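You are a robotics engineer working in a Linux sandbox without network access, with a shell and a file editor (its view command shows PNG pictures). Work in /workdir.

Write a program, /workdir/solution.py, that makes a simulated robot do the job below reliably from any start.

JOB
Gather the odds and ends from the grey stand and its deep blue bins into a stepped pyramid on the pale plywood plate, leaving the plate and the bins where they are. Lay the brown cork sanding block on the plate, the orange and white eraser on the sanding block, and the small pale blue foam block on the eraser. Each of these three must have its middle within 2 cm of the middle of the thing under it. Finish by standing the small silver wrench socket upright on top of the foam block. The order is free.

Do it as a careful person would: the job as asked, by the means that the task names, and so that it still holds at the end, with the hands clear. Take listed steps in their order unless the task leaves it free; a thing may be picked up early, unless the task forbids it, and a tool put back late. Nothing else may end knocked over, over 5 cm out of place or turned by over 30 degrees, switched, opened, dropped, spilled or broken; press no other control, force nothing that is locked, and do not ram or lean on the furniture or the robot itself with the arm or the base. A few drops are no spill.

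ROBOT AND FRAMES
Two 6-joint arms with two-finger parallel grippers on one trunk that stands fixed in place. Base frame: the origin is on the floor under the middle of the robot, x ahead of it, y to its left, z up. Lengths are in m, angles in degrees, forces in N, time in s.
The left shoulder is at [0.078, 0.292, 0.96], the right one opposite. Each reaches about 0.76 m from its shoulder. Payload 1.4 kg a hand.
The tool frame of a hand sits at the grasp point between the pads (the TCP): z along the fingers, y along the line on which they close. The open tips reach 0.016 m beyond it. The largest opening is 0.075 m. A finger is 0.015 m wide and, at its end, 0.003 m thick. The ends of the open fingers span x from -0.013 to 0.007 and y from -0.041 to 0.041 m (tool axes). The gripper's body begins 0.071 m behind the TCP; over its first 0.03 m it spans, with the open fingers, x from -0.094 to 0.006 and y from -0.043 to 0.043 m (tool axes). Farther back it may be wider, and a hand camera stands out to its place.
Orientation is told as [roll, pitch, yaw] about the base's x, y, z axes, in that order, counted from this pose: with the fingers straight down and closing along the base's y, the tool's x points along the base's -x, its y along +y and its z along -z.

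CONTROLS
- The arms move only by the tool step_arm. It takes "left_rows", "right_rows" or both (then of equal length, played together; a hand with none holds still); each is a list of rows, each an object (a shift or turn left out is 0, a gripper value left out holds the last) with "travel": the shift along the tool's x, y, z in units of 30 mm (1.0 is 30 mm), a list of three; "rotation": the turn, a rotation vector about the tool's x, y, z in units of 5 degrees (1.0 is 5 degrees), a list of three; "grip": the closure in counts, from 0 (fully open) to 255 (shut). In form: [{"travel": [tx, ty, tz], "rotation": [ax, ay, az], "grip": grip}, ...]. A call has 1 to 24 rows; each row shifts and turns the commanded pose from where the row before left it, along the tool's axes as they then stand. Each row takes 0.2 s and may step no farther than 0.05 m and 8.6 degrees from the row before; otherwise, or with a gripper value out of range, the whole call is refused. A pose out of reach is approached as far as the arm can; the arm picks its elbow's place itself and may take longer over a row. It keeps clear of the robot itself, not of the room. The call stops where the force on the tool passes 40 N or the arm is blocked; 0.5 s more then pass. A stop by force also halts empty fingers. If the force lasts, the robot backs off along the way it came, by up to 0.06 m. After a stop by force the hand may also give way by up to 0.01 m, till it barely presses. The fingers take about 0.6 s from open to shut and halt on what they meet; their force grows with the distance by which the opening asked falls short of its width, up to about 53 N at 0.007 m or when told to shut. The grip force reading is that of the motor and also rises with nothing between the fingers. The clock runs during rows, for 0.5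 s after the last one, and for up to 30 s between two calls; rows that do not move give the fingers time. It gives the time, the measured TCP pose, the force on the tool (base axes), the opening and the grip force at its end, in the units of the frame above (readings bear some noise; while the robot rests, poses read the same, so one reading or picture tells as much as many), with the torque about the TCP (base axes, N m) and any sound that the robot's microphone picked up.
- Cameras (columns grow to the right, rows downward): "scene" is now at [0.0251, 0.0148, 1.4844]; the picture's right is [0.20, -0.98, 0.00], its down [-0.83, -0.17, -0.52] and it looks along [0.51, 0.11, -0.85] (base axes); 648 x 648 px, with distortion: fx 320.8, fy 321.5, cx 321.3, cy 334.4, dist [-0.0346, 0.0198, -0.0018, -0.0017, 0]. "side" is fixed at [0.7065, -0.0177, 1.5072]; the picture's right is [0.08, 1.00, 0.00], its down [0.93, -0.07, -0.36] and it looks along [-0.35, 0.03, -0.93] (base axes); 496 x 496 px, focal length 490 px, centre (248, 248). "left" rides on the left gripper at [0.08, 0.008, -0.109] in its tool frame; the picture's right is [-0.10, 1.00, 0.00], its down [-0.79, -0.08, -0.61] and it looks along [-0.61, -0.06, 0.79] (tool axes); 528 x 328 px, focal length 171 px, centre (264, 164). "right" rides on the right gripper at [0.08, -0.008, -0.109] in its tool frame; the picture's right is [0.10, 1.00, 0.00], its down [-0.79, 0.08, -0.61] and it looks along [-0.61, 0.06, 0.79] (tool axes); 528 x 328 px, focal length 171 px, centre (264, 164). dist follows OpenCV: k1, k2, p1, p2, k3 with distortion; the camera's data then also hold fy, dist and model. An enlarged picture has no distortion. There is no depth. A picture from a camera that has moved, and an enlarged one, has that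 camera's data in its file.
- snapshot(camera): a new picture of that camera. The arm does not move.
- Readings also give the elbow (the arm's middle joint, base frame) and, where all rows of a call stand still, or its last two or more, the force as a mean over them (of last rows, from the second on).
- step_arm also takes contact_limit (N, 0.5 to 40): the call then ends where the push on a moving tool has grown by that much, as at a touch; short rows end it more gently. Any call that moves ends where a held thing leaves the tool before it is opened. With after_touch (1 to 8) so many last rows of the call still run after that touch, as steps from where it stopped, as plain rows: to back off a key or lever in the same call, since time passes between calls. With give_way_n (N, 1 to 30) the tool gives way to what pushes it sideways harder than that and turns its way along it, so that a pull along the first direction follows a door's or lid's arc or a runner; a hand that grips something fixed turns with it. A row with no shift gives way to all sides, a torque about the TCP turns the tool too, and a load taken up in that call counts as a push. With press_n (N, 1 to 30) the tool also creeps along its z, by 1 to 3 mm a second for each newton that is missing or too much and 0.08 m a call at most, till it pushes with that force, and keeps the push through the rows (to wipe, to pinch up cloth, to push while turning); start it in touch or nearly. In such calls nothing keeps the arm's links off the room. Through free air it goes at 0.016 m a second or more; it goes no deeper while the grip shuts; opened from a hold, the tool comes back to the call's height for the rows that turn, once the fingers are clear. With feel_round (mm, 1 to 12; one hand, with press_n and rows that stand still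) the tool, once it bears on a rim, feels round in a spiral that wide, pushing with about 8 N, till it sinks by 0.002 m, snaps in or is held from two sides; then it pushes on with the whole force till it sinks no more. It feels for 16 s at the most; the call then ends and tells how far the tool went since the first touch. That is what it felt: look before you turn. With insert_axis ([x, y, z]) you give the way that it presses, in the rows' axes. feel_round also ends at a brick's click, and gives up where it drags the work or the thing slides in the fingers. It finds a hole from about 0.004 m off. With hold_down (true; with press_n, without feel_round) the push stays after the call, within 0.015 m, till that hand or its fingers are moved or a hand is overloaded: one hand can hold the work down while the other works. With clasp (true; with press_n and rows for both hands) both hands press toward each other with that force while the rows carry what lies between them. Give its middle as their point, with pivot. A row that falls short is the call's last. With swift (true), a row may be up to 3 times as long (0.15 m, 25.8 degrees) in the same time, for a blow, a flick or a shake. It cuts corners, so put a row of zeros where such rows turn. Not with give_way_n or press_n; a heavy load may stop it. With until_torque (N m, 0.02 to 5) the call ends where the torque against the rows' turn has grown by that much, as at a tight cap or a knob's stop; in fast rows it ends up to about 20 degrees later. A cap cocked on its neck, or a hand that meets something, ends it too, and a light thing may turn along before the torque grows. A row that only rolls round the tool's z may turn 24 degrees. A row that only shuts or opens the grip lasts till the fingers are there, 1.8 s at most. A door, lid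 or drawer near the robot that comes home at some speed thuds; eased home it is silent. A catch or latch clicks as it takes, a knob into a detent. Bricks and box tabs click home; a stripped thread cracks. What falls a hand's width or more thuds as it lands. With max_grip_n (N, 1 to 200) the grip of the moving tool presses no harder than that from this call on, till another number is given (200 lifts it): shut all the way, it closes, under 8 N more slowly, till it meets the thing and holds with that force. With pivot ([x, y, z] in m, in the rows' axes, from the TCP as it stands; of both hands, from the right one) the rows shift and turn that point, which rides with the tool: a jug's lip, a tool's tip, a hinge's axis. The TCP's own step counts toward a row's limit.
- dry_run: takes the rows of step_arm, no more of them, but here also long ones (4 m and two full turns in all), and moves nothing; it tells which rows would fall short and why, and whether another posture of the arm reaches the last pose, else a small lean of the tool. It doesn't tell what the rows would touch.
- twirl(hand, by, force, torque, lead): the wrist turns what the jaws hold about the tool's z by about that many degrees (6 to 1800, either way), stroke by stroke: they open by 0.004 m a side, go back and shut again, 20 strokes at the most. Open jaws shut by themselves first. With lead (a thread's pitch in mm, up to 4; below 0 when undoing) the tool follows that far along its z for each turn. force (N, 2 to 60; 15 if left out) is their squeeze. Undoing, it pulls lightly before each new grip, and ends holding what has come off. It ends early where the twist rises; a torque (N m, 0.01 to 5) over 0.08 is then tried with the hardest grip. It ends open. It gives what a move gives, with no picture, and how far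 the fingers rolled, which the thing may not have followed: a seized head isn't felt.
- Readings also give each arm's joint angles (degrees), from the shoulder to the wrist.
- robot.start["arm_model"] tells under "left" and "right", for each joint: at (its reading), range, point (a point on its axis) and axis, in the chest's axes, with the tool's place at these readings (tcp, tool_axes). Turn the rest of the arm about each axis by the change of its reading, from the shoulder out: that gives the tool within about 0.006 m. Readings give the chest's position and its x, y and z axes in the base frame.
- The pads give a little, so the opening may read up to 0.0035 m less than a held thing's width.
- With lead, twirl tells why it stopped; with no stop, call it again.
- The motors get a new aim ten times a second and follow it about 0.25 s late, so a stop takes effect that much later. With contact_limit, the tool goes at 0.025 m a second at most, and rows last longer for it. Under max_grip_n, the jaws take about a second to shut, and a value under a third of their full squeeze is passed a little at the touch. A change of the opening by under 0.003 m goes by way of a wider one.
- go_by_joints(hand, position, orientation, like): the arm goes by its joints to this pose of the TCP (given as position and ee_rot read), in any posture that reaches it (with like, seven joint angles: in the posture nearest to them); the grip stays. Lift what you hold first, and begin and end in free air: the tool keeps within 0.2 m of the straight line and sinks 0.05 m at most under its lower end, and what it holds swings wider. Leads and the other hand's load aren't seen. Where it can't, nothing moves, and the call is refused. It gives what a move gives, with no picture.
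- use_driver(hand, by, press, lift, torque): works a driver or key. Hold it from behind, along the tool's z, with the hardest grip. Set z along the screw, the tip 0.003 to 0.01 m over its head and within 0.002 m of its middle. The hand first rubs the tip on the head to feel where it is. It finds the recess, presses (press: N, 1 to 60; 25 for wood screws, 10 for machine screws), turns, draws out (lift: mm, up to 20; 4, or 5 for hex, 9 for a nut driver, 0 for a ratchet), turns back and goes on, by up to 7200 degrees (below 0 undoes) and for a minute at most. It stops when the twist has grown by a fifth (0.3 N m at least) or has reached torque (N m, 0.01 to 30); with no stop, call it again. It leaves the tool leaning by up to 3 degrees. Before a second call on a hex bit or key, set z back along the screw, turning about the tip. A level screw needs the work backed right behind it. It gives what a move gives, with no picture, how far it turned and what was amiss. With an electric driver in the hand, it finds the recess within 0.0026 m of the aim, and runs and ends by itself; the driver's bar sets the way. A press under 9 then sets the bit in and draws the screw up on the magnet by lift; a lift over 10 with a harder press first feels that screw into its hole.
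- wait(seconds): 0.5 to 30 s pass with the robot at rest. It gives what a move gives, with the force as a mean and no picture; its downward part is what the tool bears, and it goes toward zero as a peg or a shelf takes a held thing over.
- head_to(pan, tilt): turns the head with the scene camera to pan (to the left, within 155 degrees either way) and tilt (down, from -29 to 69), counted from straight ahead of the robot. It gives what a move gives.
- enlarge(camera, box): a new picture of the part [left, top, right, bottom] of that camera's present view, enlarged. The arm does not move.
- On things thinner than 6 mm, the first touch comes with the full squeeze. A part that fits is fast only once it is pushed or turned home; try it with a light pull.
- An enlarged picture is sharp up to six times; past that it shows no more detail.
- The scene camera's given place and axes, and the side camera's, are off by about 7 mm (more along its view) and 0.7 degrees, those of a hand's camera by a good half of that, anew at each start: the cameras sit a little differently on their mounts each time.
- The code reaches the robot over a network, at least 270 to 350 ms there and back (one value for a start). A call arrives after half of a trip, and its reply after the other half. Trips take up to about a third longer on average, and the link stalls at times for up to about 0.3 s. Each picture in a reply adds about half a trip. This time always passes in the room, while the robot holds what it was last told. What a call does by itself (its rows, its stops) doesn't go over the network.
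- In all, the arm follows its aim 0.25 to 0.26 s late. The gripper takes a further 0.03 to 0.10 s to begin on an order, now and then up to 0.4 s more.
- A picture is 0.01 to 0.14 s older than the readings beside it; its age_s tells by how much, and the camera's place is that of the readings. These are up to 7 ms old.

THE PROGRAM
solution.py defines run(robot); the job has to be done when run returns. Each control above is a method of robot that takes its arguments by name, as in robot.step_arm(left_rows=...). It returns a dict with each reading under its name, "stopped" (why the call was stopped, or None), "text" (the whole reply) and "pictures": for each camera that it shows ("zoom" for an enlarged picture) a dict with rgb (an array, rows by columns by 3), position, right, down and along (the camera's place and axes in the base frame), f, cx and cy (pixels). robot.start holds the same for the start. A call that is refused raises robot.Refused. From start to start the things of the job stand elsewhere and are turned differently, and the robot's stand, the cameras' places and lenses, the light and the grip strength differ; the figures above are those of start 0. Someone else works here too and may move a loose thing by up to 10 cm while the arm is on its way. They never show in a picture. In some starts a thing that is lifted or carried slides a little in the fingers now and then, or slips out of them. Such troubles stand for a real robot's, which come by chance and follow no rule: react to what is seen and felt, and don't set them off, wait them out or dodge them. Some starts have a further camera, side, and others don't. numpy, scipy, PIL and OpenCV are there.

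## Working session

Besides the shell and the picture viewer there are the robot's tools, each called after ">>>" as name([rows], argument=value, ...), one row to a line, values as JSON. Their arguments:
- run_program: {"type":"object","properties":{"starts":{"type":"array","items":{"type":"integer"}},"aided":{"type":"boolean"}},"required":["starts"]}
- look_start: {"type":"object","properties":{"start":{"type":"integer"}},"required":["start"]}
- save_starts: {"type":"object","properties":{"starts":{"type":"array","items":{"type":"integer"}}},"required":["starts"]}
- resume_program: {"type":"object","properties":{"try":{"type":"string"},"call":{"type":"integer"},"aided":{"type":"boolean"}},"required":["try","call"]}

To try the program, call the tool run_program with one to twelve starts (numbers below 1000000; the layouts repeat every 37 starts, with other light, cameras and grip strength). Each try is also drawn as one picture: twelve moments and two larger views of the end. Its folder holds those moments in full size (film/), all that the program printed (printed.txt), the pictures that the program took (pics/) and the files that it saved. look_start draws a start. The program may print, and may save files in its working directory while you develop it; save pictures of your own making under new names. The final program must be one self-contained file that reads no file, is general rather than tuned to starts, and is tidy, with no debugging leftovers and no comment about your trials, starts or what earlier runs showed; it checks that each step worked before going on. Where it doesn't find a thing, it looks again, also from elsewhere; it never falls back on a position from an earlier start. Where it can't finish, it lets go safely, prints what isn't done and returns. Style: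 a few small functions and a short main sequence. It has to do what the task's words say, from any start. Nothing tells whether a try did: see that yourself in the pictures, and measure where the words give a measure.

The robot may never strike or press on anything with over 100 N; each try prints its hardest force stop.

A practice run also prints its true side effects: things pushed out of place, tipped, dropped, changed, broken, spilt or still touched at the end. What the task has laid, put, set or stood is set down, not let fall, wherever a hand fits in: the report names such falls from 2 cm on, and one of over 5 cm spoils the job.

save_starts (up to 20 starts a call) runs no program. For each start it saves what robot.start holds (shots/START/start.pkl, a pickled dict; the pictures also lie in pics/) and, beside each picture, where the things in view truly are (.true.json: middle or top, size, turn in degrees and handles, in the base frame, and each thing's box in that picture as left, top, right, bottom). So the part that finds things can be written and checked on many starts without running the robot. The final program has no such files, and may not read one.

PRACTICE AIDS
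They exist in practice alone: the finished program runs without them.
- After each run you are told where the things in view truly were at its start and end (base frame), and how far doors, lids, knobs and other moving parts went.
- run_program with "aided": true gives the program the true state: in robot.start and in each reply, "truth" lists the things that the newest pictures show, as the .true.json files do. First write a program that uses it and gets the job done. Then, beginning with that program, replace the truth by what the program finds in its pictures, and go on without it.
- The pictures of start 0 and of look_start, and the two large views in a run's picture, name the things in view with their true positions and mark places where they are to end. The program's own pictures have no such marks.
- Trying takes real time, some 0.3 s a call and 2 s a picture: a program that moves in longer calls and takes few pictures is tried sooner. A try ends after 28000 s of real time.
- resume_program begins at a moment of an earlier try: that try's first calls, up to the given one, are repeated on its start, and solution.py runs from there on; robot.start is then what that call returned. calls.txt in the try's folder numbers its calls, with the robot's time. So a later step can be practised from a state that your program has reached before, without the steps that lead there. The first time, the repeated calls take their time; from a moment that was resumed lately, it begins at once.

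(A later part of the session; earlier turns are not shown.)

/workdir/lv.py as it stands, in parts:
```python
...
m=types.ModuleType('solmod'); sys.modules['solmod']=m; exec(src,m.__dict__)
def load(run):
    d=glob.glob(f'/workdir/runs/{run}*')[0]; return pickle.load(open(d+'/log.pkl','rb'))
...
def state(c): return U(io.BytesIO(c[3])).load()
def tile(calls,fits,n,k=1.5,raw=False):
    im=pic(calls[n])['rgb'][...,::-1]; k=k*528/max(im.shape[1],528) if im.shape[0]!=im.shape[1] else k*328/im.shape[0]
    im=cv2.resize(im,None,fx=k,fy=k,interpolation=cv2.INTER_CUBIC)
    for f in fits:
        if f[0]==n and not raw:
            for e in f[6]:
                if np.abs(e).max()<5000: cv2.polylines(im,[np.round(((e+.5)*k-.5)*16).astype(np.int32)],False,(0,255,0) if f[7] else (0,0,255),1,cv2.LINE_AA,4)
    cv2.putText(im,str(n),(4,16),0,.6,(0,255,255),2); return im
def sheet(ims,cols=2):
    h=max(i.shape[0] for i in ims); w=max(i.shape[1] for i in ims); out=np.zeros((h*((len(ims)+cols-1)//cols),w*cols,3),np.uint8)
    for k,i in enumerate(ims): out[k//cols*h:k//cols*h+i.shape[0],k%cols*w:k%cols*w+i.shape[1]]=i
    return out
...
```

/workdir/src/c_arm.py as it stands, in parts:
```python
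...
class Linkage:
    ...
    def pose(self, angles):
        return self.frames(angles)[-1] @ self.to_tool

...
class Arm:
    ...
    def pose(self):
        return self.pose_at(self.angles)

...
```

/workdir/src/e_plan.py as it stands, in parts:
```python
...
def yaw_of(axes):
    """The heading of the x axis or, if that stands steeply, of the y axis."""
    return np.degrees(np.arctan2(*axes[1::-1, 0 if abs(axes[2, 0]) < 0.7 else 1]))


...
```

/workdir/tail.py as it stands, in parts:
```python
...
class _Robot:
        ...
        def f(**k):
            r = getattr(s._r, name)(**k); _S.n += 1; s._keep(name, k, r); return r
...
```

>>> run_program(starts=[4,6,7,8,11,12,14,15], aided=true)

```text
start 4: the program ran to its end; ended at 187 s after 115 calls; force stops 0; side effects: none; picture: runs/012_start4/film.png
truly, at the start (base frame, m): sanding block middle [0.696, 0.052, 0.615], turned 180.0 degrees; plywood hatch blank middle [0.496, -0.086, 0.606], turned 108.0 degrees; eraser middle [0.337, 0.254, 0.61], turned 180.0 degrees; foam offcut middle [0.507, 0.234, 0.615], turned 180.0 degrees; wrench socket middle [0.382, -0.022, 0.614], turned 92.0 degrees; tubing bin middle [0.337, 0.254, 0.662], turned 180.0 degrees; spares bin middle [0.507, 0.254, 0.662], turned 180.0 degrees; maroon dust sheet middle [0.247, 0.501, 0.67], its own corners [[0.571, 0.532, 0.372], [-0.058, 0.516, 0.382], [-0.092, 0.474, 0.484], [0.566, 0.474, 0.492]], 7% lying open; blue parts bin middle [0.736, 0.259, 0.637], turned -169.0 degrees; spanner middle [0.738, 0.244, 0.608], turned -92.0 degrees
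truly, at the end (base frame, m): sanding block middle [0.501, -0.093, 0.627], turned 107.0 degrees; plywood hatch blank middle [0.496, -0.086, 0.606], turned 108.0 degrees; eraser middle [0.5, -0.091, 0.648], turned 122.0 degrees; foam offcut middle [0.499, -0.091, 0.664], turned -103.0 degrees; wrench socket middle [0.495, -0.092, 0.689], turned 93.0 degrees
The stack stands.

start 6: the program ran to its end; ended at 432 s after 255 calls; force stops 0; side effects: none; picture: runs/012_start6/film.png
truly, at the start (base frame, m): sanding block middle [0.557, -0.113, 0.615], turned 180.0 degrees; plywood hatch blank middle [0.352, -0.027, 0.606], turned 164.0 degrees; eraser middle [0.387, 0.211, 0.61], turned 180.0 degrees; foam offcut middle [0.557, 0.191, 0.615], turned 180.0 degrees; wrench socket middle [0.411, -0.176, 0.614], turned -128.0 degrees; tubing bin middle [0.387, 0.211, 0.662], turned 180.0 degrees; spares bin middle [0.557, 0.211, 0.662], turned 180.0 degrees; maroon dust sheet middle [0.296, 0.452, 0.67], its own corners [[0.616, 0.488, 0.369], [-0.011, 0.473, 0.392], [-0.036, 0.441, 0.468], [0.619, 0.422, 0.494]], 8% lying open; blue parts bin middle [0.786, 0.216, 0.637], turned -169.0 degrees
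truly, at the end (base frame, m): sanding block middle [0.351, -0.034, 0.627], turned 163.0 degrees; plywood hatch blank middle [0.352, -0.027, 0.606], turned 164.0 degrees; eraser middle [0.35, -0.033, 0.648], turned 163.0 degrees; foam offcut middle [0.347, -0.036, 0.664], turned 164.0 degrees; wrench socket middle [0.343, -0.037, 0.689], turned -139.0 degrees
the socket is not where it was
the socket is not where it was
the eraser is not where it was
the eraser is not between the fingers
the eraser is not where it was
the eraser is not between the fingers
The stack stands.

start 7: the program ran to its end; ended at 262 s after 142 calls; force stops 0; side effects: none; picture: runs/012_start7/film.png
truly, at the start (base frame, m): sanding block middle [0.506, -0.472, 0.615], turned 135.0 degrees; plywood hatch blank middle [0.375, -0.268, 0.606], turned 121.0 degrees; eraser middle [0.489, -0.058, 0.61], turned 135.0 degrees; foam offcut middle [0.595, -0.192, 0.615], turned 135.0 degrees; wrench socket middle [0.309, -0.322, 0.614], turned -137.0 degrees; tubing bin middle [0.489, -0.058, 0.662], turned 135.0 degrees; spares bin middle [0.61, -0.178, 0.662], turned 135.0 degrees
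truly, at the end (base frame, m): sanding block middle [0.376, -0.266, 0.627], turned 122.0 degrees; plywood hatch blank middle [0.376, -0.268, 0.606], turned 121.0 degrees; eraser middle [0.394, -0.275, 0.648], turned 136.0 degrees; foam offcut middle [0.39, -0.268, 0.664], turned 133.0 degrees; wrench socket middle [0.382, -0.265, 0.689], turned -137.0 degrees
the eraser is not between the fingers
the socket is not between the fingers
the socket is not where it was
The stack stands.

start 8: the program ran to its end; ended at 168 s after 93 calls; force stops 0; side effects: none; picture: runs/012_start8/film.png
truly, at the start (base frame, m): sanding block middle [0.648, -0.02, 0.615], turned -180.0 degrees; plywood hatch blank middle [0.476, 0.058, 0.606], turned -174.0 degrees; eraser middle [0.387, 0.258, 0.61], turned -180.0 degrees; foam offcut middle [0.557, 0.238, 0.615], turned -180.0 degrees; wrench socket middle [0.521, -0.058, 0.614], turned -128.0 degrees; tubing bin middle [0.387, 0.258, 0.662], turned -180.0 degrees; spares bin middle [0.557, 0.258, 0.662], turned -180.0 degrees; maroon dust sheet middle [0.296, 0.501, 0.67], its own corners [[0.621, 0.533, 0.372], [-0.008, 0.516, 0.382], [-0.043, 0.474, 0.484], [0.615, 0.474, 0.492]], 7% lying open; blue parts bin middle [0.786, 0.263, 0.637], turned -169.0 degrees; spanner middle [0.788, 0.248, 0.608], turned -92.0 degrees
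truly, at the end (base frame, m): sanding block middle [0.479, 0.06, 0.627], turned -175.0 degrees; plywood hatch blank middle [0.476, 0.058, 0.606], turned -174.0 degrees; eraser middle [0.48, 0.058, 0.648], turned -175.0 degrees; foam offcut middle [0.484, 0.058, 0.664], turned -176.0 degrees; wrench socket middle [0.483, 0.06, 0.689], turned -114.0 degrees; tubing bin middle [0.387, 0.258, 0.662], turned -180.0 degrees
The stack stands.

start 11: the program ran to its end; ended at 101 s after 55 calls; force stops 0; side effects: eraser is still touched; picture: runs/012_start11/film.png
truly, at the start (base frame, m): sanding block middle [0.674, -0.02, 0.615], turned 180.0 degrees; plywood hatch blank middle [0.471, -0.115, 0.606], turned -86.0 degrees; eraser middle [0.437, 0.152, 0.61], turned 180.0 degrees; foam offcut middle [0.607, 0.132, 0.615], turned 180.0 degrees; wrench socket middle [0.394, -0.185, 0.614], turned -35.0 degrees; tubing bin middle [0.437, 0.152, 0.662], turned 180.0 degrees; spares bin middle [0.607, 0.152, 0.662], turned 180.0 degrees; maroon dust sheet middle [0.347, 0.501, 0.67], its own corners [[0.671, 0.532, 0.372], [0.042, 0.516, 0.382], [0.008, 0.474, 0.484], [0.666, 0.474, 0.492]], 7% lying open
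truly, at the end (base frame, m): sanding block middle [0.477, -0.119, 0.627], turned -90.0 degrees; plywood hatch blank middle [0.471, -0.115, 0.606], turned -86.0 degrees; eraser middle [0.484, -0.12, 0.696], turned -92.0 degrees; foam offcut middle [0.607, 0.132, 0.615], turned 180.0 degrees; wrench socket middle [0.394, -0.185, 0.614], turned -35.0 degrees; tubing bin middle [0.437, 0.152, 0.662], turned 180.0 degrees; spares bin middle [0.607, 0.152, 0.662], turned 180.0 degrees
the block is not where it was
there is no room to set the eraser down
there is no room to set the eraser down
there is no room to set the eraser down
there is no room to set the eraser down
there is no room to set the eraser down
there is no room to set the eraser down
there is no room to set the eraser down
there is no room to set the eraser down
there is no room to set the eraser down
there is no room to set the eraser down
there is no room to set the eraser down
there is no room to set the eraser down
there is no room to set the eraser down
there is no room to set the eraser down
there is no room to set the eraser down
there is no room to set the eraser down
there is no room to set the eraser down
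there is no room to set the eraser down
there is no room to set the eraser down
Not stacked: eraser, foam, socket

start 12: the program ran to its end; ended at 199 s after 116 calls; force stops 0; side effects: none; picture: runs/012_start12/film.png
truly, at the start (base frame, m): sanding block middle [0.648, 0.032, 0.615], turned 180.0 degrees; plywood hatch blank middle [0.526, -0.059, 0.606], turned -89.0 degrees; eraser middle [0.387, 0.245, 0.61], turned 180.0 degrees; foam offcut middle [0.557, 0.225, 0.615], turned 180.0 degrees; wrench socket middle [0.33, -0.039, 0.614], turned 6.0 degrees; tubing bin middle [0.387, 0.245, 0.662], turned 180.0 degrees; spares bin middle [0.557, 0.245, 0.662], turned 180.0 degrees; maroon dust sheet middle [0.297, 0.501, 0.67], its own corners [[0.621, 0.532, 0.372], [-0.008, 0.516, 0.382], [-0.042, 0.474, 0.484], [0.616, 0.474, 0.492]], 7% lying open; blue parts bin middle [0.786, 0.25, 0.637], turned -169.0 degrees; spanner middle [0.788, 0.235, 0.608], turned -92.0 degrees
truly, at the end (base frame, m): sanding block middle [0.528, -0.061, 0.627], turned 91.0 degrees; plywood hatch blank middle [0.526, -0.059, 0.606], turned -89.0 degrees; eraser middle [0.53, -0.059, 0.648], turned 106.0 degrees; foam offcut middle [0.531, -0.062, 0.664], turned -89.0 degrees; wrench socket middle [0.532, -0.06, 0.689], turned -63.0 degrees
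the socket is not where it was
The stack stands.

start 14: the program ran to its end; ended at 179 s after 109 calls; force stops 0; side effects: none; picture: runs/012_start14/film.png
truly, at the start (base frame, m): sanding block middle [0.672, -0.074, 0.615], turned 180.0 degrees; plywood hatch blank middle [0.383, -0.071, 0.606], turned -5.0 degrees; eraser middle [0.337, 0.266, 0.61], turned 180.0 degrees; foam offcut middle [0.507, 0.246, 0.615], turned 180.0 degrees; wrench socket middle [0.518, -0.1, 0.614], turned -80.0 degrees; tubing bin middle [0.337, 0.266, 0.662], turned 180.0 degrees; spares bin middle [0.507, 0.266, 0.662], turned 180.0 degrees; maroon dust sheet middle [0.247, 0.501, 0.67], its own corners [[0.571, 0.532, 0.372], [-0.058, 0.516, 0.382], [-0.092, 0.474, 0.484], [0.566, 0.474, 0.492]], 7% lying open
truly, at the end (base frame, m): sanding block middle [0.386, -0.07, 0.627], turned 176.0 degrees; plywood hatch blank middle [0.383, -0.071, 0.606], turned -5.0 degrees; eraser middle [0.386, -0.073, 0.648], turned 176.0 degrees; foam offcut middle [0.387, -0.073, 0.664], turned 176.0 degrees; wrench socket middle [0.387, -0.072, 0.689], turned -65.0 degrees; tubing bin middle [0.337, 0.266, 0.662], turned 180.0 degrees
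The stack stands.

start 15: the program ran to its end; ended at 184 s after 102 calls; force stops 0; side effects: none; picture: runs/012_start15/film.png
truly, at the start (base frame, m): sanding block middle [0.572, -0.16, 0.615], turned 180.0 degrees; plywood hatch blank middle [0.395, -0.042, 0.606], turned 169.0 degrees; eraser middle [0.355, 0.15, 0.61], turned 180.0 degrees; foam offcut middle [0.525, 0.13, 0.615], turned 180.0 degrees; wrench socket middle [0.4, -0.197, 0.614], turned -118.0 degrees; tubing bin middle [0.355, 0.15, 0.662], turned 180.0 degrees; spares bin middle [0.525, 0.15, 0.662], turned 180.0 degrees; maroon dust sheet middle [0.296, 0.452, 0.67], its own corners [[0.616, 0.487, 0.37], [-0.013, 0.471, 0.391], [-0.037, 0.44, 0.469], [0.619, 0.423, 0.493]], 8% lying open; blue parts bin middle [0.755, 0.155, 0.637], turned -169.0 degrees
truly, at the end (base frame, m): sanding block middle [0.396, -0.042, 0.627], turned -177.0 degrees; plywood hatch blank middle [0.395, -0.042, 0.606], turned 169.0 degrees; eraser middle [0.397, -0.045, 0.648], turned -177.0 degrees; foam offcut middle [0.396, -0.043, 0.664], turned -177.0 degrees; wrench socket middle [0.395, -0.042, 0.689], turned -117.0 degrees
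The stack stands.
```

```bash
cd /workdir && grep -v "    move" runs/012_start11/trace.txt | cut -c1-200 | head -48
```

```text
[  3   6.1]   head True bin:0.76/0.68/5 [445.8 141.4 662.5] 
[  3   6.1]   head True bin:0.89/0.75/2 [611.4 137.3 662.5] 
[  3   6.1]   head True pla:0.97/0.68/3 [ 470.9 -126.9  606. ] [ -0.1 -11.9   0. ]
[  3   6.1]   head True blo:0.99/0.72/0 [676.9 -32.  615. ] [  2.9 -12.   -0. ]
[  4   6.1]   head True era:0.99/0.76/0 [439.2 141.7 610. ] [  2.2 -10.3   0. ]
[  5   6.1]   head True foa:1.00/0.64/0 [610.5 119.4 615. ] [  3.5 -12.6  -0. ]
[  6   6.1]   head True soc:0.91/0.55/0 [ 395.9 -197.9  614. ] [  1.9 -12.9  -0. ]
[  6   6.1] PICK block right 4.8 y8 p45 r12 to plate
[  8  17.9]   look r z0.755 jump [-0.7 13.7  7. ]  blo:0.99/0.68/6 bin:0.79/0.66/6
[ 10  20.7]   look r z0.733 jump [ 0.4  0.5 -1.1]  blo:0.99/0.69/1 bin:0.82/0.68/1
[ 12  23.9]   look r z0.722 jump [2.1 0.5 1.2]  blo:0.99/0.67/2 bin:0.79/0.61/1
[ 12  23.9]  plan 4.4 w75 y7 p45 r12 [-28.7  -1.2  13.7]
[ 13  27.8]    TRUTH moved block [-64.  -5.   0.] tilt 0
[ 14  27.8]    TRUTH moved block [-27.  -2.   0.] tilt 0
[ 14  27.8]   look r z0.693 jump [-0.1 -0.9  2. ]  blo:0.27/0.17/14 bin:0.63/0.41/4 blo:0.78/0.43/129
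[ 14  27.8] TROUBLE the block is not where it was
[ 15  30.6] INSPECT [678.9 -30.4 615. ] ['block']
[ 17  32.5]   look r z0.784 jump [ 1.8 -1.1 -0.8]  foa:0.80/0.64/1 bin:0.87/0.60/1
[ 17  32.5]   locate block True blo:0.99/0.71/0 [585.8 -36.5 615. ] yaw0 [ 2.8 -9.5 -0. ] -179.0
[ 17  32.5] PICK block right 1.6 y4 p24 r9 to plate
[ 19  36.8]   look r z0.745 jump [ 1.3  0.2 -2.5]  blo:0.99/0.69/3 bin:0.00/0.00/0 bin:0.83/0.56/1
[ 21  40.1]   look r z0.701 jump [-2.1  1.8 -0.2]  blo:0.99/0.68/3 bin:0.78/0.51/2
[ 21  40.1]  plan 1.5 w75 y4 p24 r9 [-6.2 -1.1 10.7]
[ 23  42.6]   look r z0.688 jump [-0.1  0.4 -0.2]  blo:0.99/0.69/0 bin:0.76/0.51/1
[ 25  44.8]   look r z0.656 jump [-0.7  0.5  0.3]  blo:0.99/0.69/1 pla:0.97/0.63/1 bin:0.76/0.50/0
[ 27  47.3]   look r z0.627 jump [-0.2  0.5 -0.2]  blo:0.99/0.66/0 pla:0.94/0.62/0
[ 28  49.9]     grip 0.0000 -> 0.0647 [ 3.8 -7.  -0.1]
[ 29  52.4] PLACE block
[ 31  56.0]   look r z0.684 jump [-1.4  1.  -0.8] held [-1.8  3.3] -0.5 blo:0.87/0.32/3 blo:0.87/0.39/2 pla:1.00/0.47/0 soc:0.90/0.52/3 bin:0.97/0.65/1
[ 34  59.9]   look r z0.651 jump [-0.5  0.6 -0.5] held [1.  0.2] 0.0 blo:0.89/0.45/1 soc:0.85/0.44/1 pla:1.00/0.52/0 bin:0.97/0.70/1
[ 38  66.2]     grip 0.0750 -> 0.0750 [-1.3 -3.2  0.6]
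[ 40  68.2]   look r z0.695 jump [ 4.5 -5.8  0.3]  blo:0.99/0.60/4 soc:0.88/0.46/2 pla:1.00/0.47/0 bin:0.84/0.61/2
[ 40  68.2] PLACED block believed [ 6.9 -6.  21.2] true [ 6. -4. 21.]
[ 40  68.2] PICK eraser right 3.3 y1 p16 r9 to block
[ 41  75.3]     grip 0.0360 -> 0.0359 
[ 43  80.0]   look r z0.733 jump [-0.4  0.9  3.2]  blo:1.00/0.58/0 bin:0.87/0.51/7
[ 43  80.0]  plan 2.9 w36 y1 p16 r9 [26.7  1.7 14.3]
[ 45  84.0]   look r z0.681 jump [-0.5  1.2  0.7]  bin:0.82/0.47/2
[ 48  87.4]   look r z0.644 jump [ 0.2  1.  -0.7]  bin:0.71/0.46/2
[ 51  90.9]   look r z0.626 jump [ 1.5 -0.1 -0.2]  bin:0.71/0.42/2
[ 52  93.3]     grip 0.0000 -> 0.0223 [-3.2 -2.  -0.9]
[ 53  95.6] PLACE eraser
[ 55 100.3]   look r z0.710 jump [-1.  -1.6 -2.7] held [-6.2 -0.4] 9.2 era:0.00/0.00/0 era:1.00/0.58/2 blo:1.00/0.58/1 soc:0.83/0.58/1 pla:1.00/0.58/0 bin:0.96/0.65/2
[ 55 100.3] TROUBLE there is no room to set the eraser down
[ 55 100.3] PLACE eraser
[ 55 100.3] TROUBLE there is no room to set the eraser down
[ 55 100.3] PLACE eraser
[ 55 100.3] TROUBLE there is no room to set the eraser down
```

```bash
cd /workdir && grep -v "    move" runs/012_start7/trace.txt | cut -c1-190 | sed -n '18,200p'
```

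```text
[ 23  36.9]   look r z0.681 jump [-0.6  0.1  0.2] held [ 0.1 -0.1] 0.0 blo:0.99/0.67/0 pla:1.00/0.72/2 soc:0.59/0.54/1 bin:0.42/0.64/0
[ 25  39.5]   look r z0.646 jump [ 0.6 -0.4  0.5] held [ 0.  -0.2] 0.2 blo:1.00/0.66/0 pla:1.00/0.70/3 soc:0.69/0.49/2
[ 27  43.3]     grip 0.0750 -> 0.0750 [8.1 4.9 0.7]
[ 29  45.2]   look r z0.688 jump [-2.7  1.1 -1.2]  blo:0.98/0.65/1 pla:1.00/0.69/1 soc:0.63/0.53/0 bin:0.42/0.69/0
[ 29  45.2] PLACED block believed [-0.5  2.5 21.3] true [ 0.  2. 21.]
[ 29  45.2] PICK eraser right 0.4 y-44 p8 r-0 to block
[ 30  48.9]     grip 0.0520 -> 0.0522 
[ 32  52.6]   look r z0.731 jump [ 3.  -5.3  3.2]  era:1.00/0.85/2 blo:0.99/0.73/1 soc:0.97/0.58/1 bin:0.92/0.66/5
[ 32  52.6]  plan 0.4 w52 y-44 p8 r0 [25.  -0.  13.7]
[ 34  55.6]   look r z0.687 jump [ 1.2 -1.4  0.7]  bin:0.87/0.64/4
[ 36  59.3]    TRUTH moved eraser [-72. -61.   0.] tilt 0
[ 37  59.3]   look r z0.642 jump [ 0.7 -0.5 -0.4]  bin:0.68/0.50/2
[ 39  61.3]   look r z0.624 jump [0. 0. 0.]  bin:0.67/0.38/0
[ 40  65.4]     grip 0.0000 -> 0.0001 [78.5 72.2 -0.6]
[ 40  65.4] TROUBLE the eraser is not between the fingers
[ 41  67.0]     grip 0.0450 -> 0.0447 
[ 44  74.0] INSPECT [497.7 -49.7 662.5] ['eraser']
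[ 46  78.9]   look r z0.796 jump [-1.5 -0.3  1.3]  foa:1.00/0.77/2 blo:1.00/0.70/2 pla:0.99/0.67/2 soc:0.75/0.44/1 bin:0.81/0.75/2
[ 46  78.9]   locate eraser True era:1.00/0.70/0 [ 422.2 -111.7  610. ] yaw134 [ 5.2  7.3 -0. ] 135.0
[ 46  78.9] PICK eraser right 6.0 y44 p-8 r6 to block
[ 47  90.2]     grip 0.0710 -> 0.0708 
[ 49  94.2]   look r z0.773 jump [-1.4 -2.2 -0.2]  foa:0.90/0.62/2 bin:0.83/0.63/1 bin:0.93/0.64/2
[ 51 103.4]   look r z0.749 jump [ 0.3  0.2 -0.9]  bin:0.73/0.65/0 bin:0.91/0.60/1
[ 51 103.4]  plan 5.8 w71 y44 p-4 r3 [-0.6  2.6 13.9]
[ 53 113.2]   look r z0.688 jump [ 1.9 -0.1  0.6]  bin:0.70/0.63/2
[ 56 116.8]   look r z0.644 jump [ 1.4  1.  -1.7]  bin:0.70/0.60/3
[ 60 121.7]   look r z0.626 jump [ 1.   0.7 -0.3]  bin:0.74/0.64/2
[ 61 124.0]     grip 0.0000 -> 0.0615 [ 7.7  7.8 -0.1]
[ 62 127.1] PLACE eraser
[ 64 130.3]   look r z0.707 jump [-1.6 -4.  -0.5] held [1.7 0.1] -0.2 era:0.86/0.67/3 blo:0.96/0.64/4 soc:0.52/0.43/2 pla:0.99/0.68/1 bin:0.88/0.67/5
[ 67 133.9]   look r z0.675 jump [-0.   1.8  0.6] held [ 0.4 -0.7] 0.2 era:0.77/0.68/1 soc:0.52/0.53/3 blo:0.95/0.65/1 pla:1.00/0.62/1 bin:0.92/0.67/4
[ 69 137.8]     grip 0.0750 -> 0.0753 [ 9.2  6.1 -2.4]
[ 71 139.7]   look r z0.713 jump [-2.2 -1.8 -0.3]  era:0.86/0.73/1 blo:0.98/0.66/3 soc:0.51/0.54/1 pla:0.99/0.69/1 bin:0.86/0.65/1
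[ 71 139.7] PLACED eraser believed [-0.1 -1.1 21. ] true [ 0. -2. 21.]
[ 71 139.7] PICK foam right 3.5 y48 p16 r-3 to eraser
[ 72 144.8]     grip 0.0490 -> 0.0488 
[ 74 148.0]   look r z0.736 jump [0.5 1.5 1.3]  foa:0.72/0.61/1 bin:0.62/0.73/3 bin:0.93/0.68/2
[ 74 148.0]  plan 3.4 w49 y47 p16 r-3 [ 0.4 12.6 17.3]
[ 76 153.1]   look r z0.692 jump [ 1.2  0.1 -0.5]  foa:0.87/0.76/0 bin:0.67/0.57/3
[ 78 155.3]   look r z0.658 jump [0. 0. 0.]  
[ 80 157.6]   look r z0.632 jump [0. 0. 0.]  
[ 81 161.6]     grip 0.0000 -> 0.0349 [ 8.3  4.1 -6.5]
[ 82 164.6] PLACE foam
[ 84 168.6]   look r z0.724 jump [-0.7 -1.3 -3.6] held [-8.2 -2.4] -0.3 foa:1.00/0.60/25 foa:1.00/0.61/2 era:0.94/0.73/3 soc:1.05/0.58/0 blo:0.98/0.67/1 pla:1.00/0.64/1 bin:0.93/0.75/1 bin:0
[ 87 172.3]   look r z0.686 jump [-0.5  0.7 -0.1] held [-0.   0.1] -0.0 foa:0.97/0.69/0 soc:0.94/0.61/3 era:0.00/0.00/0 blo:1.00/0.62/1 pla:1.00/0.63/2 bin:0.86/0.73/1
[ 88 174.7]    TRUTH moved eraser [2. 0. 0.] tilt 0
[ 89 176.2]     grip 0.0649 -> 0.0646 [8.9 6.3 0.4]
[ 91 178.3]   look r z0.729 jump [ 2.6 -0.2 -1.1]  foa:0.98/0.71/0 soc:0.84/0.53/0 era:0.91/0.69/3 blo:0.98/0.62/1 pla:1.00/0.62/1 bin:0.79/0.69/1 bin:0.79/0.68/3
[ 91 178.3] PLACED foam believed [ 2.8 -0.3 17.1] true [ 1.  0. 17.]
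[ 91 178.3] PICK socket right 0.0 y45 p-0 r-0 to foam
[ 92 182.9]     grip 0.0486 -> 0.0487 
[ 94 184.8]   look r z0.685 jump [-0.5 -1.6 -0.4]  soc:0.81/0.57/1 foa:0.00/0.00/0 pla:1.00/0.59/1
[ 94 184.8]  plan 0.0 w49 y45 p0 r-0 [-3.2 -2.3 10.8]
[ 96 187.2]   look r z0.654 jump [ 1.1  1.4 -0.8]  soc:0.56/0.57/2
[101 193.6]   look r z0.625 jump [-0.1  0.7  0.1]  soc:0.34/0.58/0
[102 196.5]    TRUTH moved foam [-4.  7.  0.] tilt 0
[102 196.5]     grip 0.0000 -> 0.0265 [10.6  5.1 -0.9]
[102 196.5] TROUBLE the socket is not between the fingers
[103 198.4]     grip 0.0450 -> 0.0452 
[107 204.7]   head True soc:1.06/0.52/0 [ 316.3 -318.   614. ] [ 7.3  4.  -0. ]
[107 204.7] PICK socket right 0.1 y30 p-0 r-0 to foam
[108 209.5]     grip 0.0485 -> 0.0487 
[110 213.6]   look r z0.684 jump [-1.2  0.4 -1. ]  soc:0.91/0.53/1 foa:0.00/0.00/0 pla:1.00/0.48/2
[110 213.6]  plan 0.0 w49 y30 p0 r0 [-3.4 -2.  10.8]
[112 216.1]   look r z0.655 jump [ 1.5  1.  -1.7]  soc:0.58/0.61/2
[115 219.8]   look r z0.628 jump [0. 0. 0.]  soc:0.29/0.56/2 soc:0.40/0.34/16
[115 219.8] TROUBLE the socket is not where it was
[116 222.0] INSPECT [ 317.  -317.6  614. ] ['socket']
[118 224.3]   look r z0.793 jump [-4.3  1.4  0.3]  foa:0.92/0.68/8 era:0.00/0.00/0 blo:0.94/0.40/13 pla:0.99/0.68/4 bin:0.89/0.67/1
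[118 224.3]   locate socket True soc:0.49/0.48/1 [ 317.2 -319.   614. ] yaw0 [ 8.2  3.  -0. ] -137.0
[118 224.3] PICK socket right 0.0 y30 p0 r0 to foam
[120 229.4]   look r z0.684 jump [ 0.1  0.3 -0.2]  soc:0.89/0.56/0 pla:1.00/0.57/1
[120 229.4]  plan 0.0 w49 y30 p-0 r0 [-3.5 -1.9 10.8]
[124 234.5]   look r z0.656 jump [ 0.6  1.2 -0.4]  soc:0.65/0.57/1
[126 237.0]   look r z0.627 jump [ 1.3  1.  -1.5]  soc:0.31/0.55/2
[127 240.3]    TRUTH moved eraser [14. -8.  0.] tilt 0
[127 240.3]    TRUTH moved foam [14. -8.  0.] tilt 0
[127 240.3]     grip 0.0000 -> 0.0177 [11.7  4.  -0.8]
[128 242.0] PLACE socket
[130 244.1]   look r z0.748 jump [6.8 0.9 0.2] held [1.2 0.4] 2.5 soc:0.65/0.60/2 foa:1.00/0.54/7 era:0.88/0.42/2 blo:0.80/0.53/6 pla:0.76/0.54/36 bin:0.71/0.61/8 bin:0.90/0.65/2
[132 246.2]   look r z0.750 jump [ 0.4 -0.9 -0.4] held [0.  0.2] 0.6 soc:0.68/0.45/0 foa:0.85/0.41/4 era:0.78/0.29/1 blo:0.83/0.55/1 pla:0.99/0.60/16 bin:0.89/0.72/2 bin:0.97/0.67/3
[135 250.0]   look r z0.715 jump [0.3 0.1 0.5] held [ 0.  -0.3] -0.2 soc:0.55/0.55/0 foa:0.91/0.49/2 era:0.81/0.42/1 blo:0.79/0.58/2 pla:0.99/0.51/12 bin:0.90/0.73/3
[138 255.2]     grip 0.0477 -> 0.0475 [ 7.8  5.9 -0.3]
[140 257.1]   look r z0.752 jump [-0.6 -2.1 -0.9]  soc:0.91/0.55/1 foa:0.67/0.44/2 era:0.83/0.44/2 blo:0.95/0.60/26 pla:1.00/0.63/3 bin:0.75/0.71/1 bin:0.87/0.63/2
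[140 257.1] PLACED socket believed [-1.  -1.4 25. ] true [-8.  3. 25.]
[142 261.2]   head True pla:0.96/0.63/3 [ 382.5 -263.4  606.3] [6.5 4.6 0.3]
[142 261.2]   head True blo:0.85/0.59/0 [ 382.9 -261.3  627.3] [6.9 4.7 0.3]
[142 261.2]   head False era:0.00/0.00/0 [ 386.2 -261.2  647.9] [-7.8 13.8 -0.1]
[142 261.2]   head True foa:0.87/0.37/0 [ 389.1 -258.9  665. ] [-0.9  9.1  1. ]
[142 261.2]   head True soc:1.19/0.66/1 [ 388.6 -260.3  690. ] [6.6 4.7 1. ]
[142 261.2] END
```

```bash
cd /workdir && grep -v "    move" runs/012_start6/trace.txt | cut -c1-170 | awk '/PICK eraser/{f=1} f' | head -75; grep -B6 -A3 TROUBLE runs/012_start12/trace.txt | grep -v "    move" | cut -c1-170
```

```text
[ 28  42.2] PICK eraser left 0.4 y1 p8 r0 to block
[ 30  49.7]     grip 0.0520 -> 0.0518 
[ 32  53.4]   look l z0.737 jump [ 7.7 -5.  -1.2]  era:1.00/0.83/3 blo:1.00/0.70/0 pla:1.00/0.52/1 soc:0.66/0.55/3 bin:0.86/0.58/3
[ 34  55.9]   look l z0.682 jump [0.7 1.3 0. ]  bin:0.83/0.50/1
[ 34  55.9]  plan 0.4 w52 y1 p8 r-0 [25.  -0.  13.7]
[ 36  58.5]   look l z0.643 jump [ 0.2 -0.1 -0.3]  bin:0.68/0.42/0
[ 38  60.8]   look l z0.624 jump [0. 0. 0.]  bin:0.61/0.37/1
[ 39  63.8]     grip 0.0000 -> 0.0214 [-7.4  1.6  0.1]
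[ 40  65.6] PLACE eraser
[ 42  69.5]   look l z0.706 jump [-2.9 -0.7  0.9] held [0. 0.] 0.0 era:0.00/0.00/0 era:0.00/0.00/0 era:0.00/0.00/0 blo:0.99/0.53/1 pla:1.00/0.53/1 soc:0.54/0.45/1 bin:0.5
[ 45  73.1]   look l z0.673 jump [-0.3  0.2  0.8] held [0. 0.] 0.0 era:0.00/0.00/0 era:0.00/0.00/0 era:0.00/0.00/0 blo:0.99/0.54/0 pla:1.00/0.57/0 soc:0.58/0.47/1 bin:0.4
[ 47  76.8]     grip 0.0514 -> 0.0511 [-5.4 -1.8 -0.1]
[ 49  78.7]   look l z0.710 jump [-0.3  0.2 -0.5]  era:0.77/0.68/0 blo:0.98/0.56/0 pla:1.00/0.48/0 soc:0.53/0.58/2 bin:0.50/0.52/1 bin:0.95/0.60/1
[ 49  78.7] PLACED eraser believed [ 0.5 -1.  21.1] true [ 2. -1. 21.]
[ 49  78.7] PICK foam left 0.8 y90 p4 r-0 to eraser
[ 50  81.4]     grip 0.0650 -> 0.0655 
[ 52  86.1]   look l z0.762 jump [0.2 0.7 1.4]  foa:0.86/0.55/1 bin:0.71/0.69/4
[ 52  86.1]  plan 0.4 w65 y92 p-0 r0 [-0.  -3.8 11.7]
[ 54  89.0]   look l z0.687 jump [ 0.7  0.2 -0.2]  foa:0.73/0.56/0
[ 56  91.2]   look l z0.657 jump [ 0.2  0.4 -0.5]  foa:0.84/0.58/0
[ 61  97.4]   look l z0.627 jump [ 0.3  0.6 -0.6]  foa:0.69/0.57/0
[ 62 100.7]     grip 0.0000 -> 0.0344 [-6.1  2.7  1. ]
[ 63 102.6] PLACE foam
[ 65 107.1]   look l z0.723 jump [-3.2 -0.1  0. ] held [-0.2  0.5] 1.1 foa:0.98/0.67/0 era:0.91/0.64/1 blo:0.98/0.59/1 pla:0.99/0.63/2 soc:0.79/0.49/2
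[ 67 109.5]   look l z0.689 jump [-0.6 -0.4  0.2] held [-0.1  0.5] 0.9 foa:0.98/0.70/0 era:0.91/0.61/0 blo:0.98/0.59/0 pla:0.99/0.61/1 soc:0.83/0.46/1
[ 71 116.3]     grip 0.0644 -> 0.0642 [-3.8 -0.9  1.3]
[ 73 118.4]   look l z0.730 jump [-0.5 -0.7  0.6]  foa:0.98/0.55/0 era:0.00/0.00/0 blo:0.98/0.60/0 pla:0.99/0.58/1 soc:0.78/0.46/1
[ 73 118.4] PLACED foam believed [-0.6 -0.3 17.1] true [-2. -1. 17.]
[ 73 118.4] PICK socket right 0.0 y0 p0 r0 to foam
[ 75 127.2]     grip 0.0486 -> 0.0491 
[ 77 131.5]   look r z0.685 jump [-0.2  1.3 -4.6]  soc:0.72/0.50/1 foa:0.97/0.60/2 era:0.89/0.66/1 blo:1.00/0.69/1 pla:1.00/0.61/3 bin:0.85/0.63/1
[ 77 131.5]  plan 0.0 w49 y0 p0 r0 [-4.  -0.2 10.8]
[ 80 134.9]   look r z0.655 jump [-0.1  0.  -0.1]  soc:0.56/0.60/0 foa:0.90/0.59/0 blo:1.00/0.71/0 pla:0.99/0.60/1 bin:0.85/0.62/1
[ 82 137.2]   look r z0.624 jump [ 0.7 -0.4  0.2]  soc:0.25/0.65/1 blo:0.99/0.73/0 pla:0.99/0.60/1 bin:0.85/0.65/0 soc:0.38/0.23/4
[ 82 137.2] TROUBLE the socket is not where it was
[ 83 139.2] INSPECT [ 408.5 -178.   614.1] ['socket']
[ 85 141.6]   look r z0.796 jump [-1.3 -4.1 -0.3]  foa:0.94/0.61/3 era:0.89/0.66/1 blo:0.99/0.64/1 pla:1.00/0.62/1 bin:0.61/0.54/1 bin:0.87/0.68/0
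[ 85 141.6]   locate socket True soc:0.62/0.44/0 [367.  -57.6 656. ] yaw-4 [-44.  118.4  42. ] -128.0
[ 85 141.6] PICK socket left 0.2 y-60 p0 r-0 to foam
[ 87 149.1]     grip 0.0485 -> 0.0486 
[ 89 154.2]   look l z0.726 jump [-1.4 -0.8  0.2]  soc:0.28/0.29/8 foa:0.98/0.55/1 era:0.00/0.00/0 blo:0.99/0.58/1 pla:0.99/0.65/2 soc:0.46/0.26/13
[ 89 154.2] TROUBLE the socket is not where it was
[ 89 154.2] INSPECT [366.9 -57.5 656. ] ['eraser', 'socket']
[ 91 156.5]   look l z0.791 jump [ 0.6 -1.2  1. ]  foa:0.96/0.71/2 blo:0.98/0.56/0 pla:0.99/0.65/1 bin:0.85/0.51/1
[ 91 156.5]   locate eraser False era:0.00/0.00/0
[ 91 156.5]   locate socket False soc:0.49/0.26/3
[ 94 162.0]   head True era:0.48/0.42/0 [324.6 -42.  647.9] [-30.4 -15.   -0.1]
[ 95 162.0]   head False soc:1.40/0.29/7 [768.4 274.1 614. ] [357.4 450.1   0. ]
[ 96 162.0]   head True soc:0.88/0.52/0 [ 407.8 -178.1  614. ] [-3.2 -2.1 -0. ]
[ 96 162.0] PICK eraser left 0.4 y-4 p12 r0 to block
[ 97 167.0]     grip 0.0520 -> 0.0525 
[ 99 171.8]   look l z0.723 jump [-1.2  0.3  0.1]  era:0.38/0.26/0 foa:0.95/0.53/0 blo:0.95/0.64/1 pla:0.99/0.57/0 soc:0.54/0.46/1 bin:0.69/0.58/2 era:0.39/0.24/2
[ 99 171.8] TROUBLE the eraser is not where it was
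[ 99 171.8] INSPECT [324.5 -42.2 647.9] ['eraser']
[101 174.8]   look l z0.786 jump [-0.5  0.8  0.2]  foa:0.97/0.71/1 blo:0.99/0.57/1 pla:0.98/0.66/1 soc:0.46/0.34/3 bin:0.81/0.68/3
[101 174.8]   locate eraser False era:0.63/0.37/0
[103 180.2] INSPECT [381.4 213.2 662.7] ['eraser']
[105 184.4]   look l z0.784 jump [-0.9  1.   0.1]  foa:0.95/0.55/0 blo:0.96/0.61/0 pla:0.99/0.61/1 soc:0.66/0.40/2 bin:0.81/0.63/2
[105 184.4]   locate eraser False bin:0.81/0.63/2
[105 184.4] INSPECT [549.6 214.9 662.4] ['eraser']
[107 188.8]   look l z0.785 jump [ 2.   0.8 -0.4]  bin:0.62/0.70/1 bin:0.91/0.67/0
[107 188.8]   locate eraser False bin:0.91/0.67/0
[107 188.8] INSPECT [400. 100.] ['eraser']
[109 191.8]   look l z0.787 jump [-1.8  0.  -0.3]  pla:0.99/0.55/1 bin:0.91/0.71/3 bin:0.98/0.68/1
[109 191.8]   locate eraser False era:0.00/0.00/0
[109 191.8] INSPECT [ 400. -100.] ['eraser']
[111 195.3]   look l z0.788 jump [-0.2 -0.6  1.2]  foa:0.97/0.59/1 blo:0.98/0.60/2 soc:0.35/0.45/2 pla:0.98/0.64/1
[111 195.3]   locate eraser True era:0.78/0.40/0 [362.4 -49.5 647.9] yaw-97 [  7.4 -22.5  -0.1] 164.0
[111 195.3] PICK eraser right 0.2 y-7 p-0 r0 to block
[113 202.4]     grip 0.0750 -> 0.0750 
[115 206.6]   look r z0.729 jump [-0.7  0.3  0.7]  foa:0.98/0.63/0 blo:0.99/0.68/1 pla:0.98/0.71/1 soc:0.63/0.50/1 bin:0.58/0.63/2
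[115 206.6]  plan 0.2 w75 y-7 p-0 r0 [-0.  -3.4 13.2]
[118 210.5]   look r z0.681 jump [-0.1  0.7 -0. ]  foa:0.97/0.64/0 blo:0.99/0.67/1 pla:1.00/0.74/1 soc:0.68/0.49/0 bin:0.66/0.67/2
[120 212.8]   look r z0.661 jump [0.1 0.3 0.1]  foa:0.99/0.66/0 blo:0.96/0.71/1 pla:0.99/0.73/1 soc:0.76/0.53/0 bin:0.64/0.65/1
[121 216.9]    TRUTH moved foam [ -7. -16.   0.] tilt 0
[ 82 137.0] PICK socket right 0.2 y0 p12 r0 to foam
[ 84 144.8]     grip 0.0485 -> 0.0488 
[ 85 149.4]    TRUTH moved socket [41. 54.  0.] tilt 0
[ 86 149.4]   look r z0.682 jump [-1.6 10.5  0.2]  soc:0.00/0.00/0 bin:0.60/0.53/5 soc:0.00/0.00/0
[ 86 149.4] TROUBLE the socket is not where it was
[ 86 149.4] INSPECT [325.2 -42.9 614. ] ['socket']
[ 88 152.3]   look r z0.787 jump [ 0.9 -4.6 -1.5]  pla:0.99/0.64/1 bin:0.66/0.69/3 bin:0.79/0.56/2
```

```bash
cd /workdir && python - <<'EOF'
from lv import *
ims=[]
for run,ns in (('012_start7',(32,34,37,101,115,126)),('012_start11',(43,51,55))):
    calls,fits=load(run); ims+=[tile(calls,fits,n,1) for n in ns]
cv2.imwrite('/tmp/lv.png',sheet(ims,3)); print('ok')
EOF
```

```text
ok
```

View /tmp/lv.png

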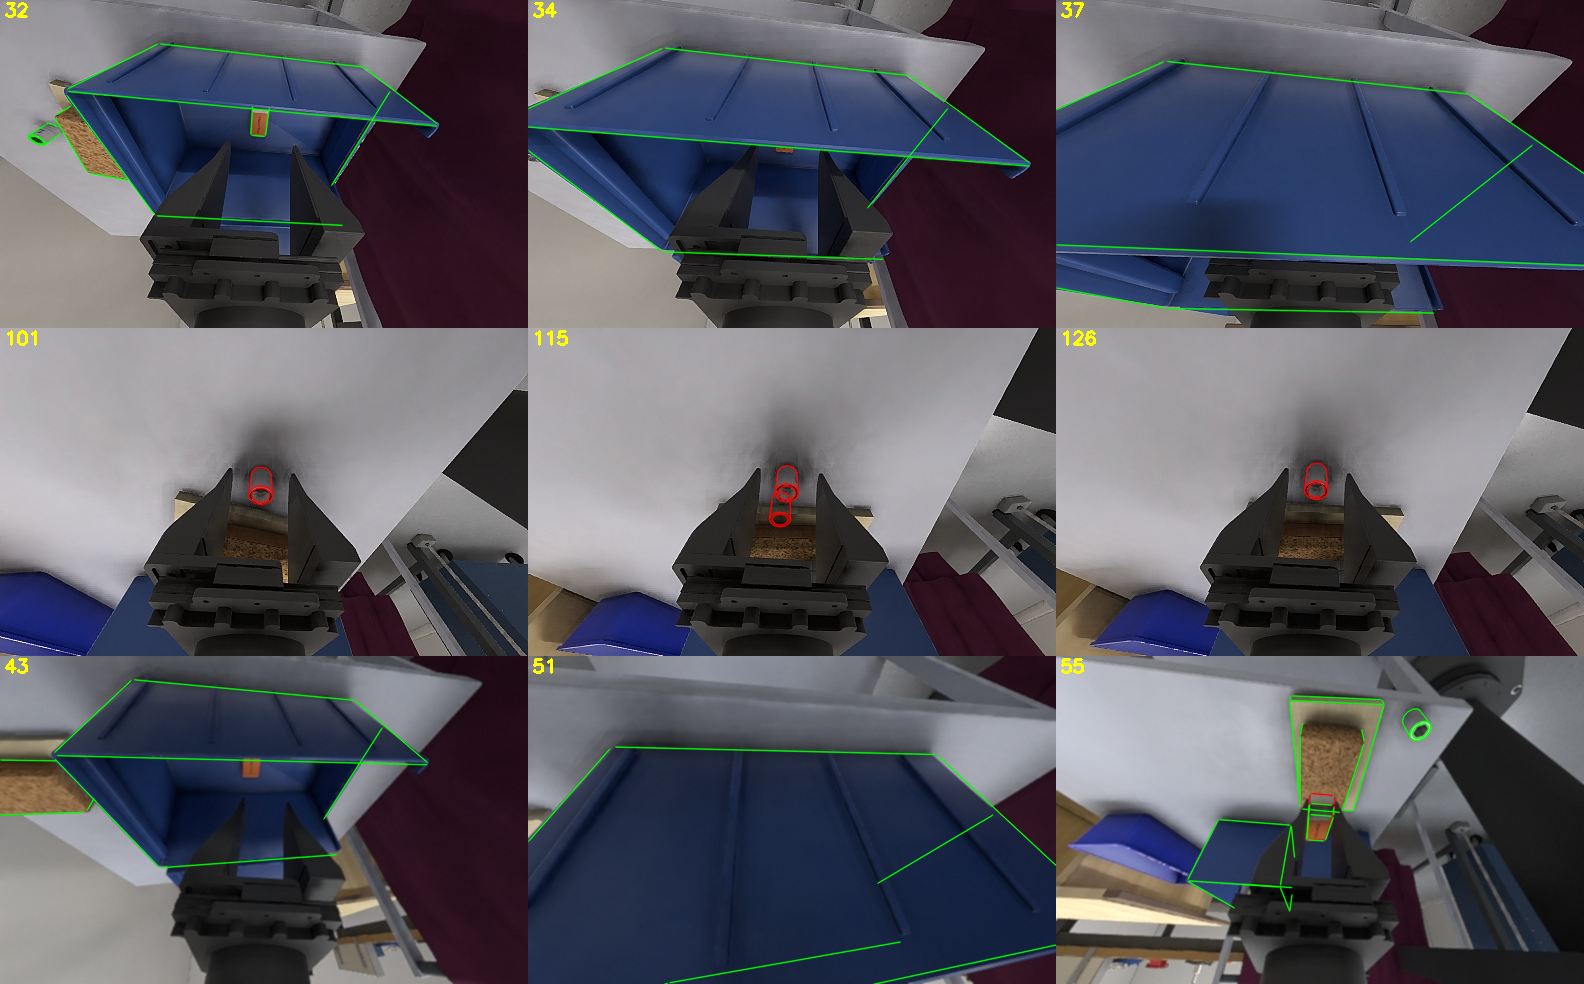

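```bash
cd /workdir && python - <<'EOF'
from lv import *
np.set_printoptions(precision=1,suppress=True,linewidth=200)
calls,fits=load('012_start11')
for n in (51,52,53,54,55):
    t=[t for t in calls[n][2].get('truth') or [] if t['name']=='eraser']
    print(n,calls[n][0],t and {k:t[0][k] for k in t[0] if k not in('name','box','size')})
cell=state(calls[55]); arm=cell.arms[1]
print(arm.held.pose[:3,3]*1000, m.yaw_of(arm.held.pose)); print(arm.held.pose[:3,:3]*100)
print([ (f[1],np.round(f[2],2),np.round(f[3],2),f[5][:3]*1000,np.degrees(f[5][3:])) for f in fits if f[0]==55][:2])
P=arm.pose(); print('tool',P[:3,3]*1000,P[:3,2]*100,'held',(P@arm.held.pose)[:3,3]*1000,(P@arm.held.pose)[:3,2]*100)
ims=[]
for run,n in (('012_start11',55),('012_start6',42),('012_start6',82),('012_start7',115),('012_start7',84),('012_start6',85)):
    calls,fits=load(run)
    for raw in (False,True):
        im=tile(calls,fits,n,4,raw); ims.append(im[440:860,900:1220] if n!=85 else im[200:620,1200:1520])
cv2.imwrite('/tmp/lv.png',sheet(ims,6)); print('ok')
EOF
```

```text
51 snapshot {'centre': [0.437, 0.152, 0.61], 'yaw': 180.0, 'tilt': 0, 'foot_top_z': [0.604, 0.616]}
52 step_arm {'centre': [0.438, 0.153, 0.61], 'yaw': 178.0, 'tilt': 0, 'foot_top_z': [0.604, 0.616]}
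53 step_arm {'centre': [0.44, 0.154, 0.675], 'yaw': 178.0, 'tilt': 0, 'foot_top_z': [0.669, 0.681]}
54 step_arm {'centre': [0.484, -0.12, 0.696], 'yaw': -92.0, 'tilt': 10, 'foot_top_z': [0.688, 0.704]}
55 snapshot {'centre': [0.484, -0.12, 0.696], 'yaw': -92.0, 'tilt': 10, 'foot_top_z': [0.688, 0.704]}
[-22.   -0.   23.1] -0.0007291320414460516
[[  96.2   -0.   -27.5]
 [  -0.  -100.     0.1]
 [ -27.5   -0.1  -96.2]]
[('eraser', np.float64(0.0), np.float64(0.0), array([0., 0., 0.]), array([0., 0., 0.])), ('eraser', np.float64(1.0), np.float64(0.58), array([-6.2, -0.2, -0.4]), array([0.1, 9.2, 0.2]))]
tool [ 480.5 -152.1  710.1] [  0.7  27.7 -96.1] held [ 480.7 -124.6  694. ] [ -0.7  -0.2 100. ]
ok
```

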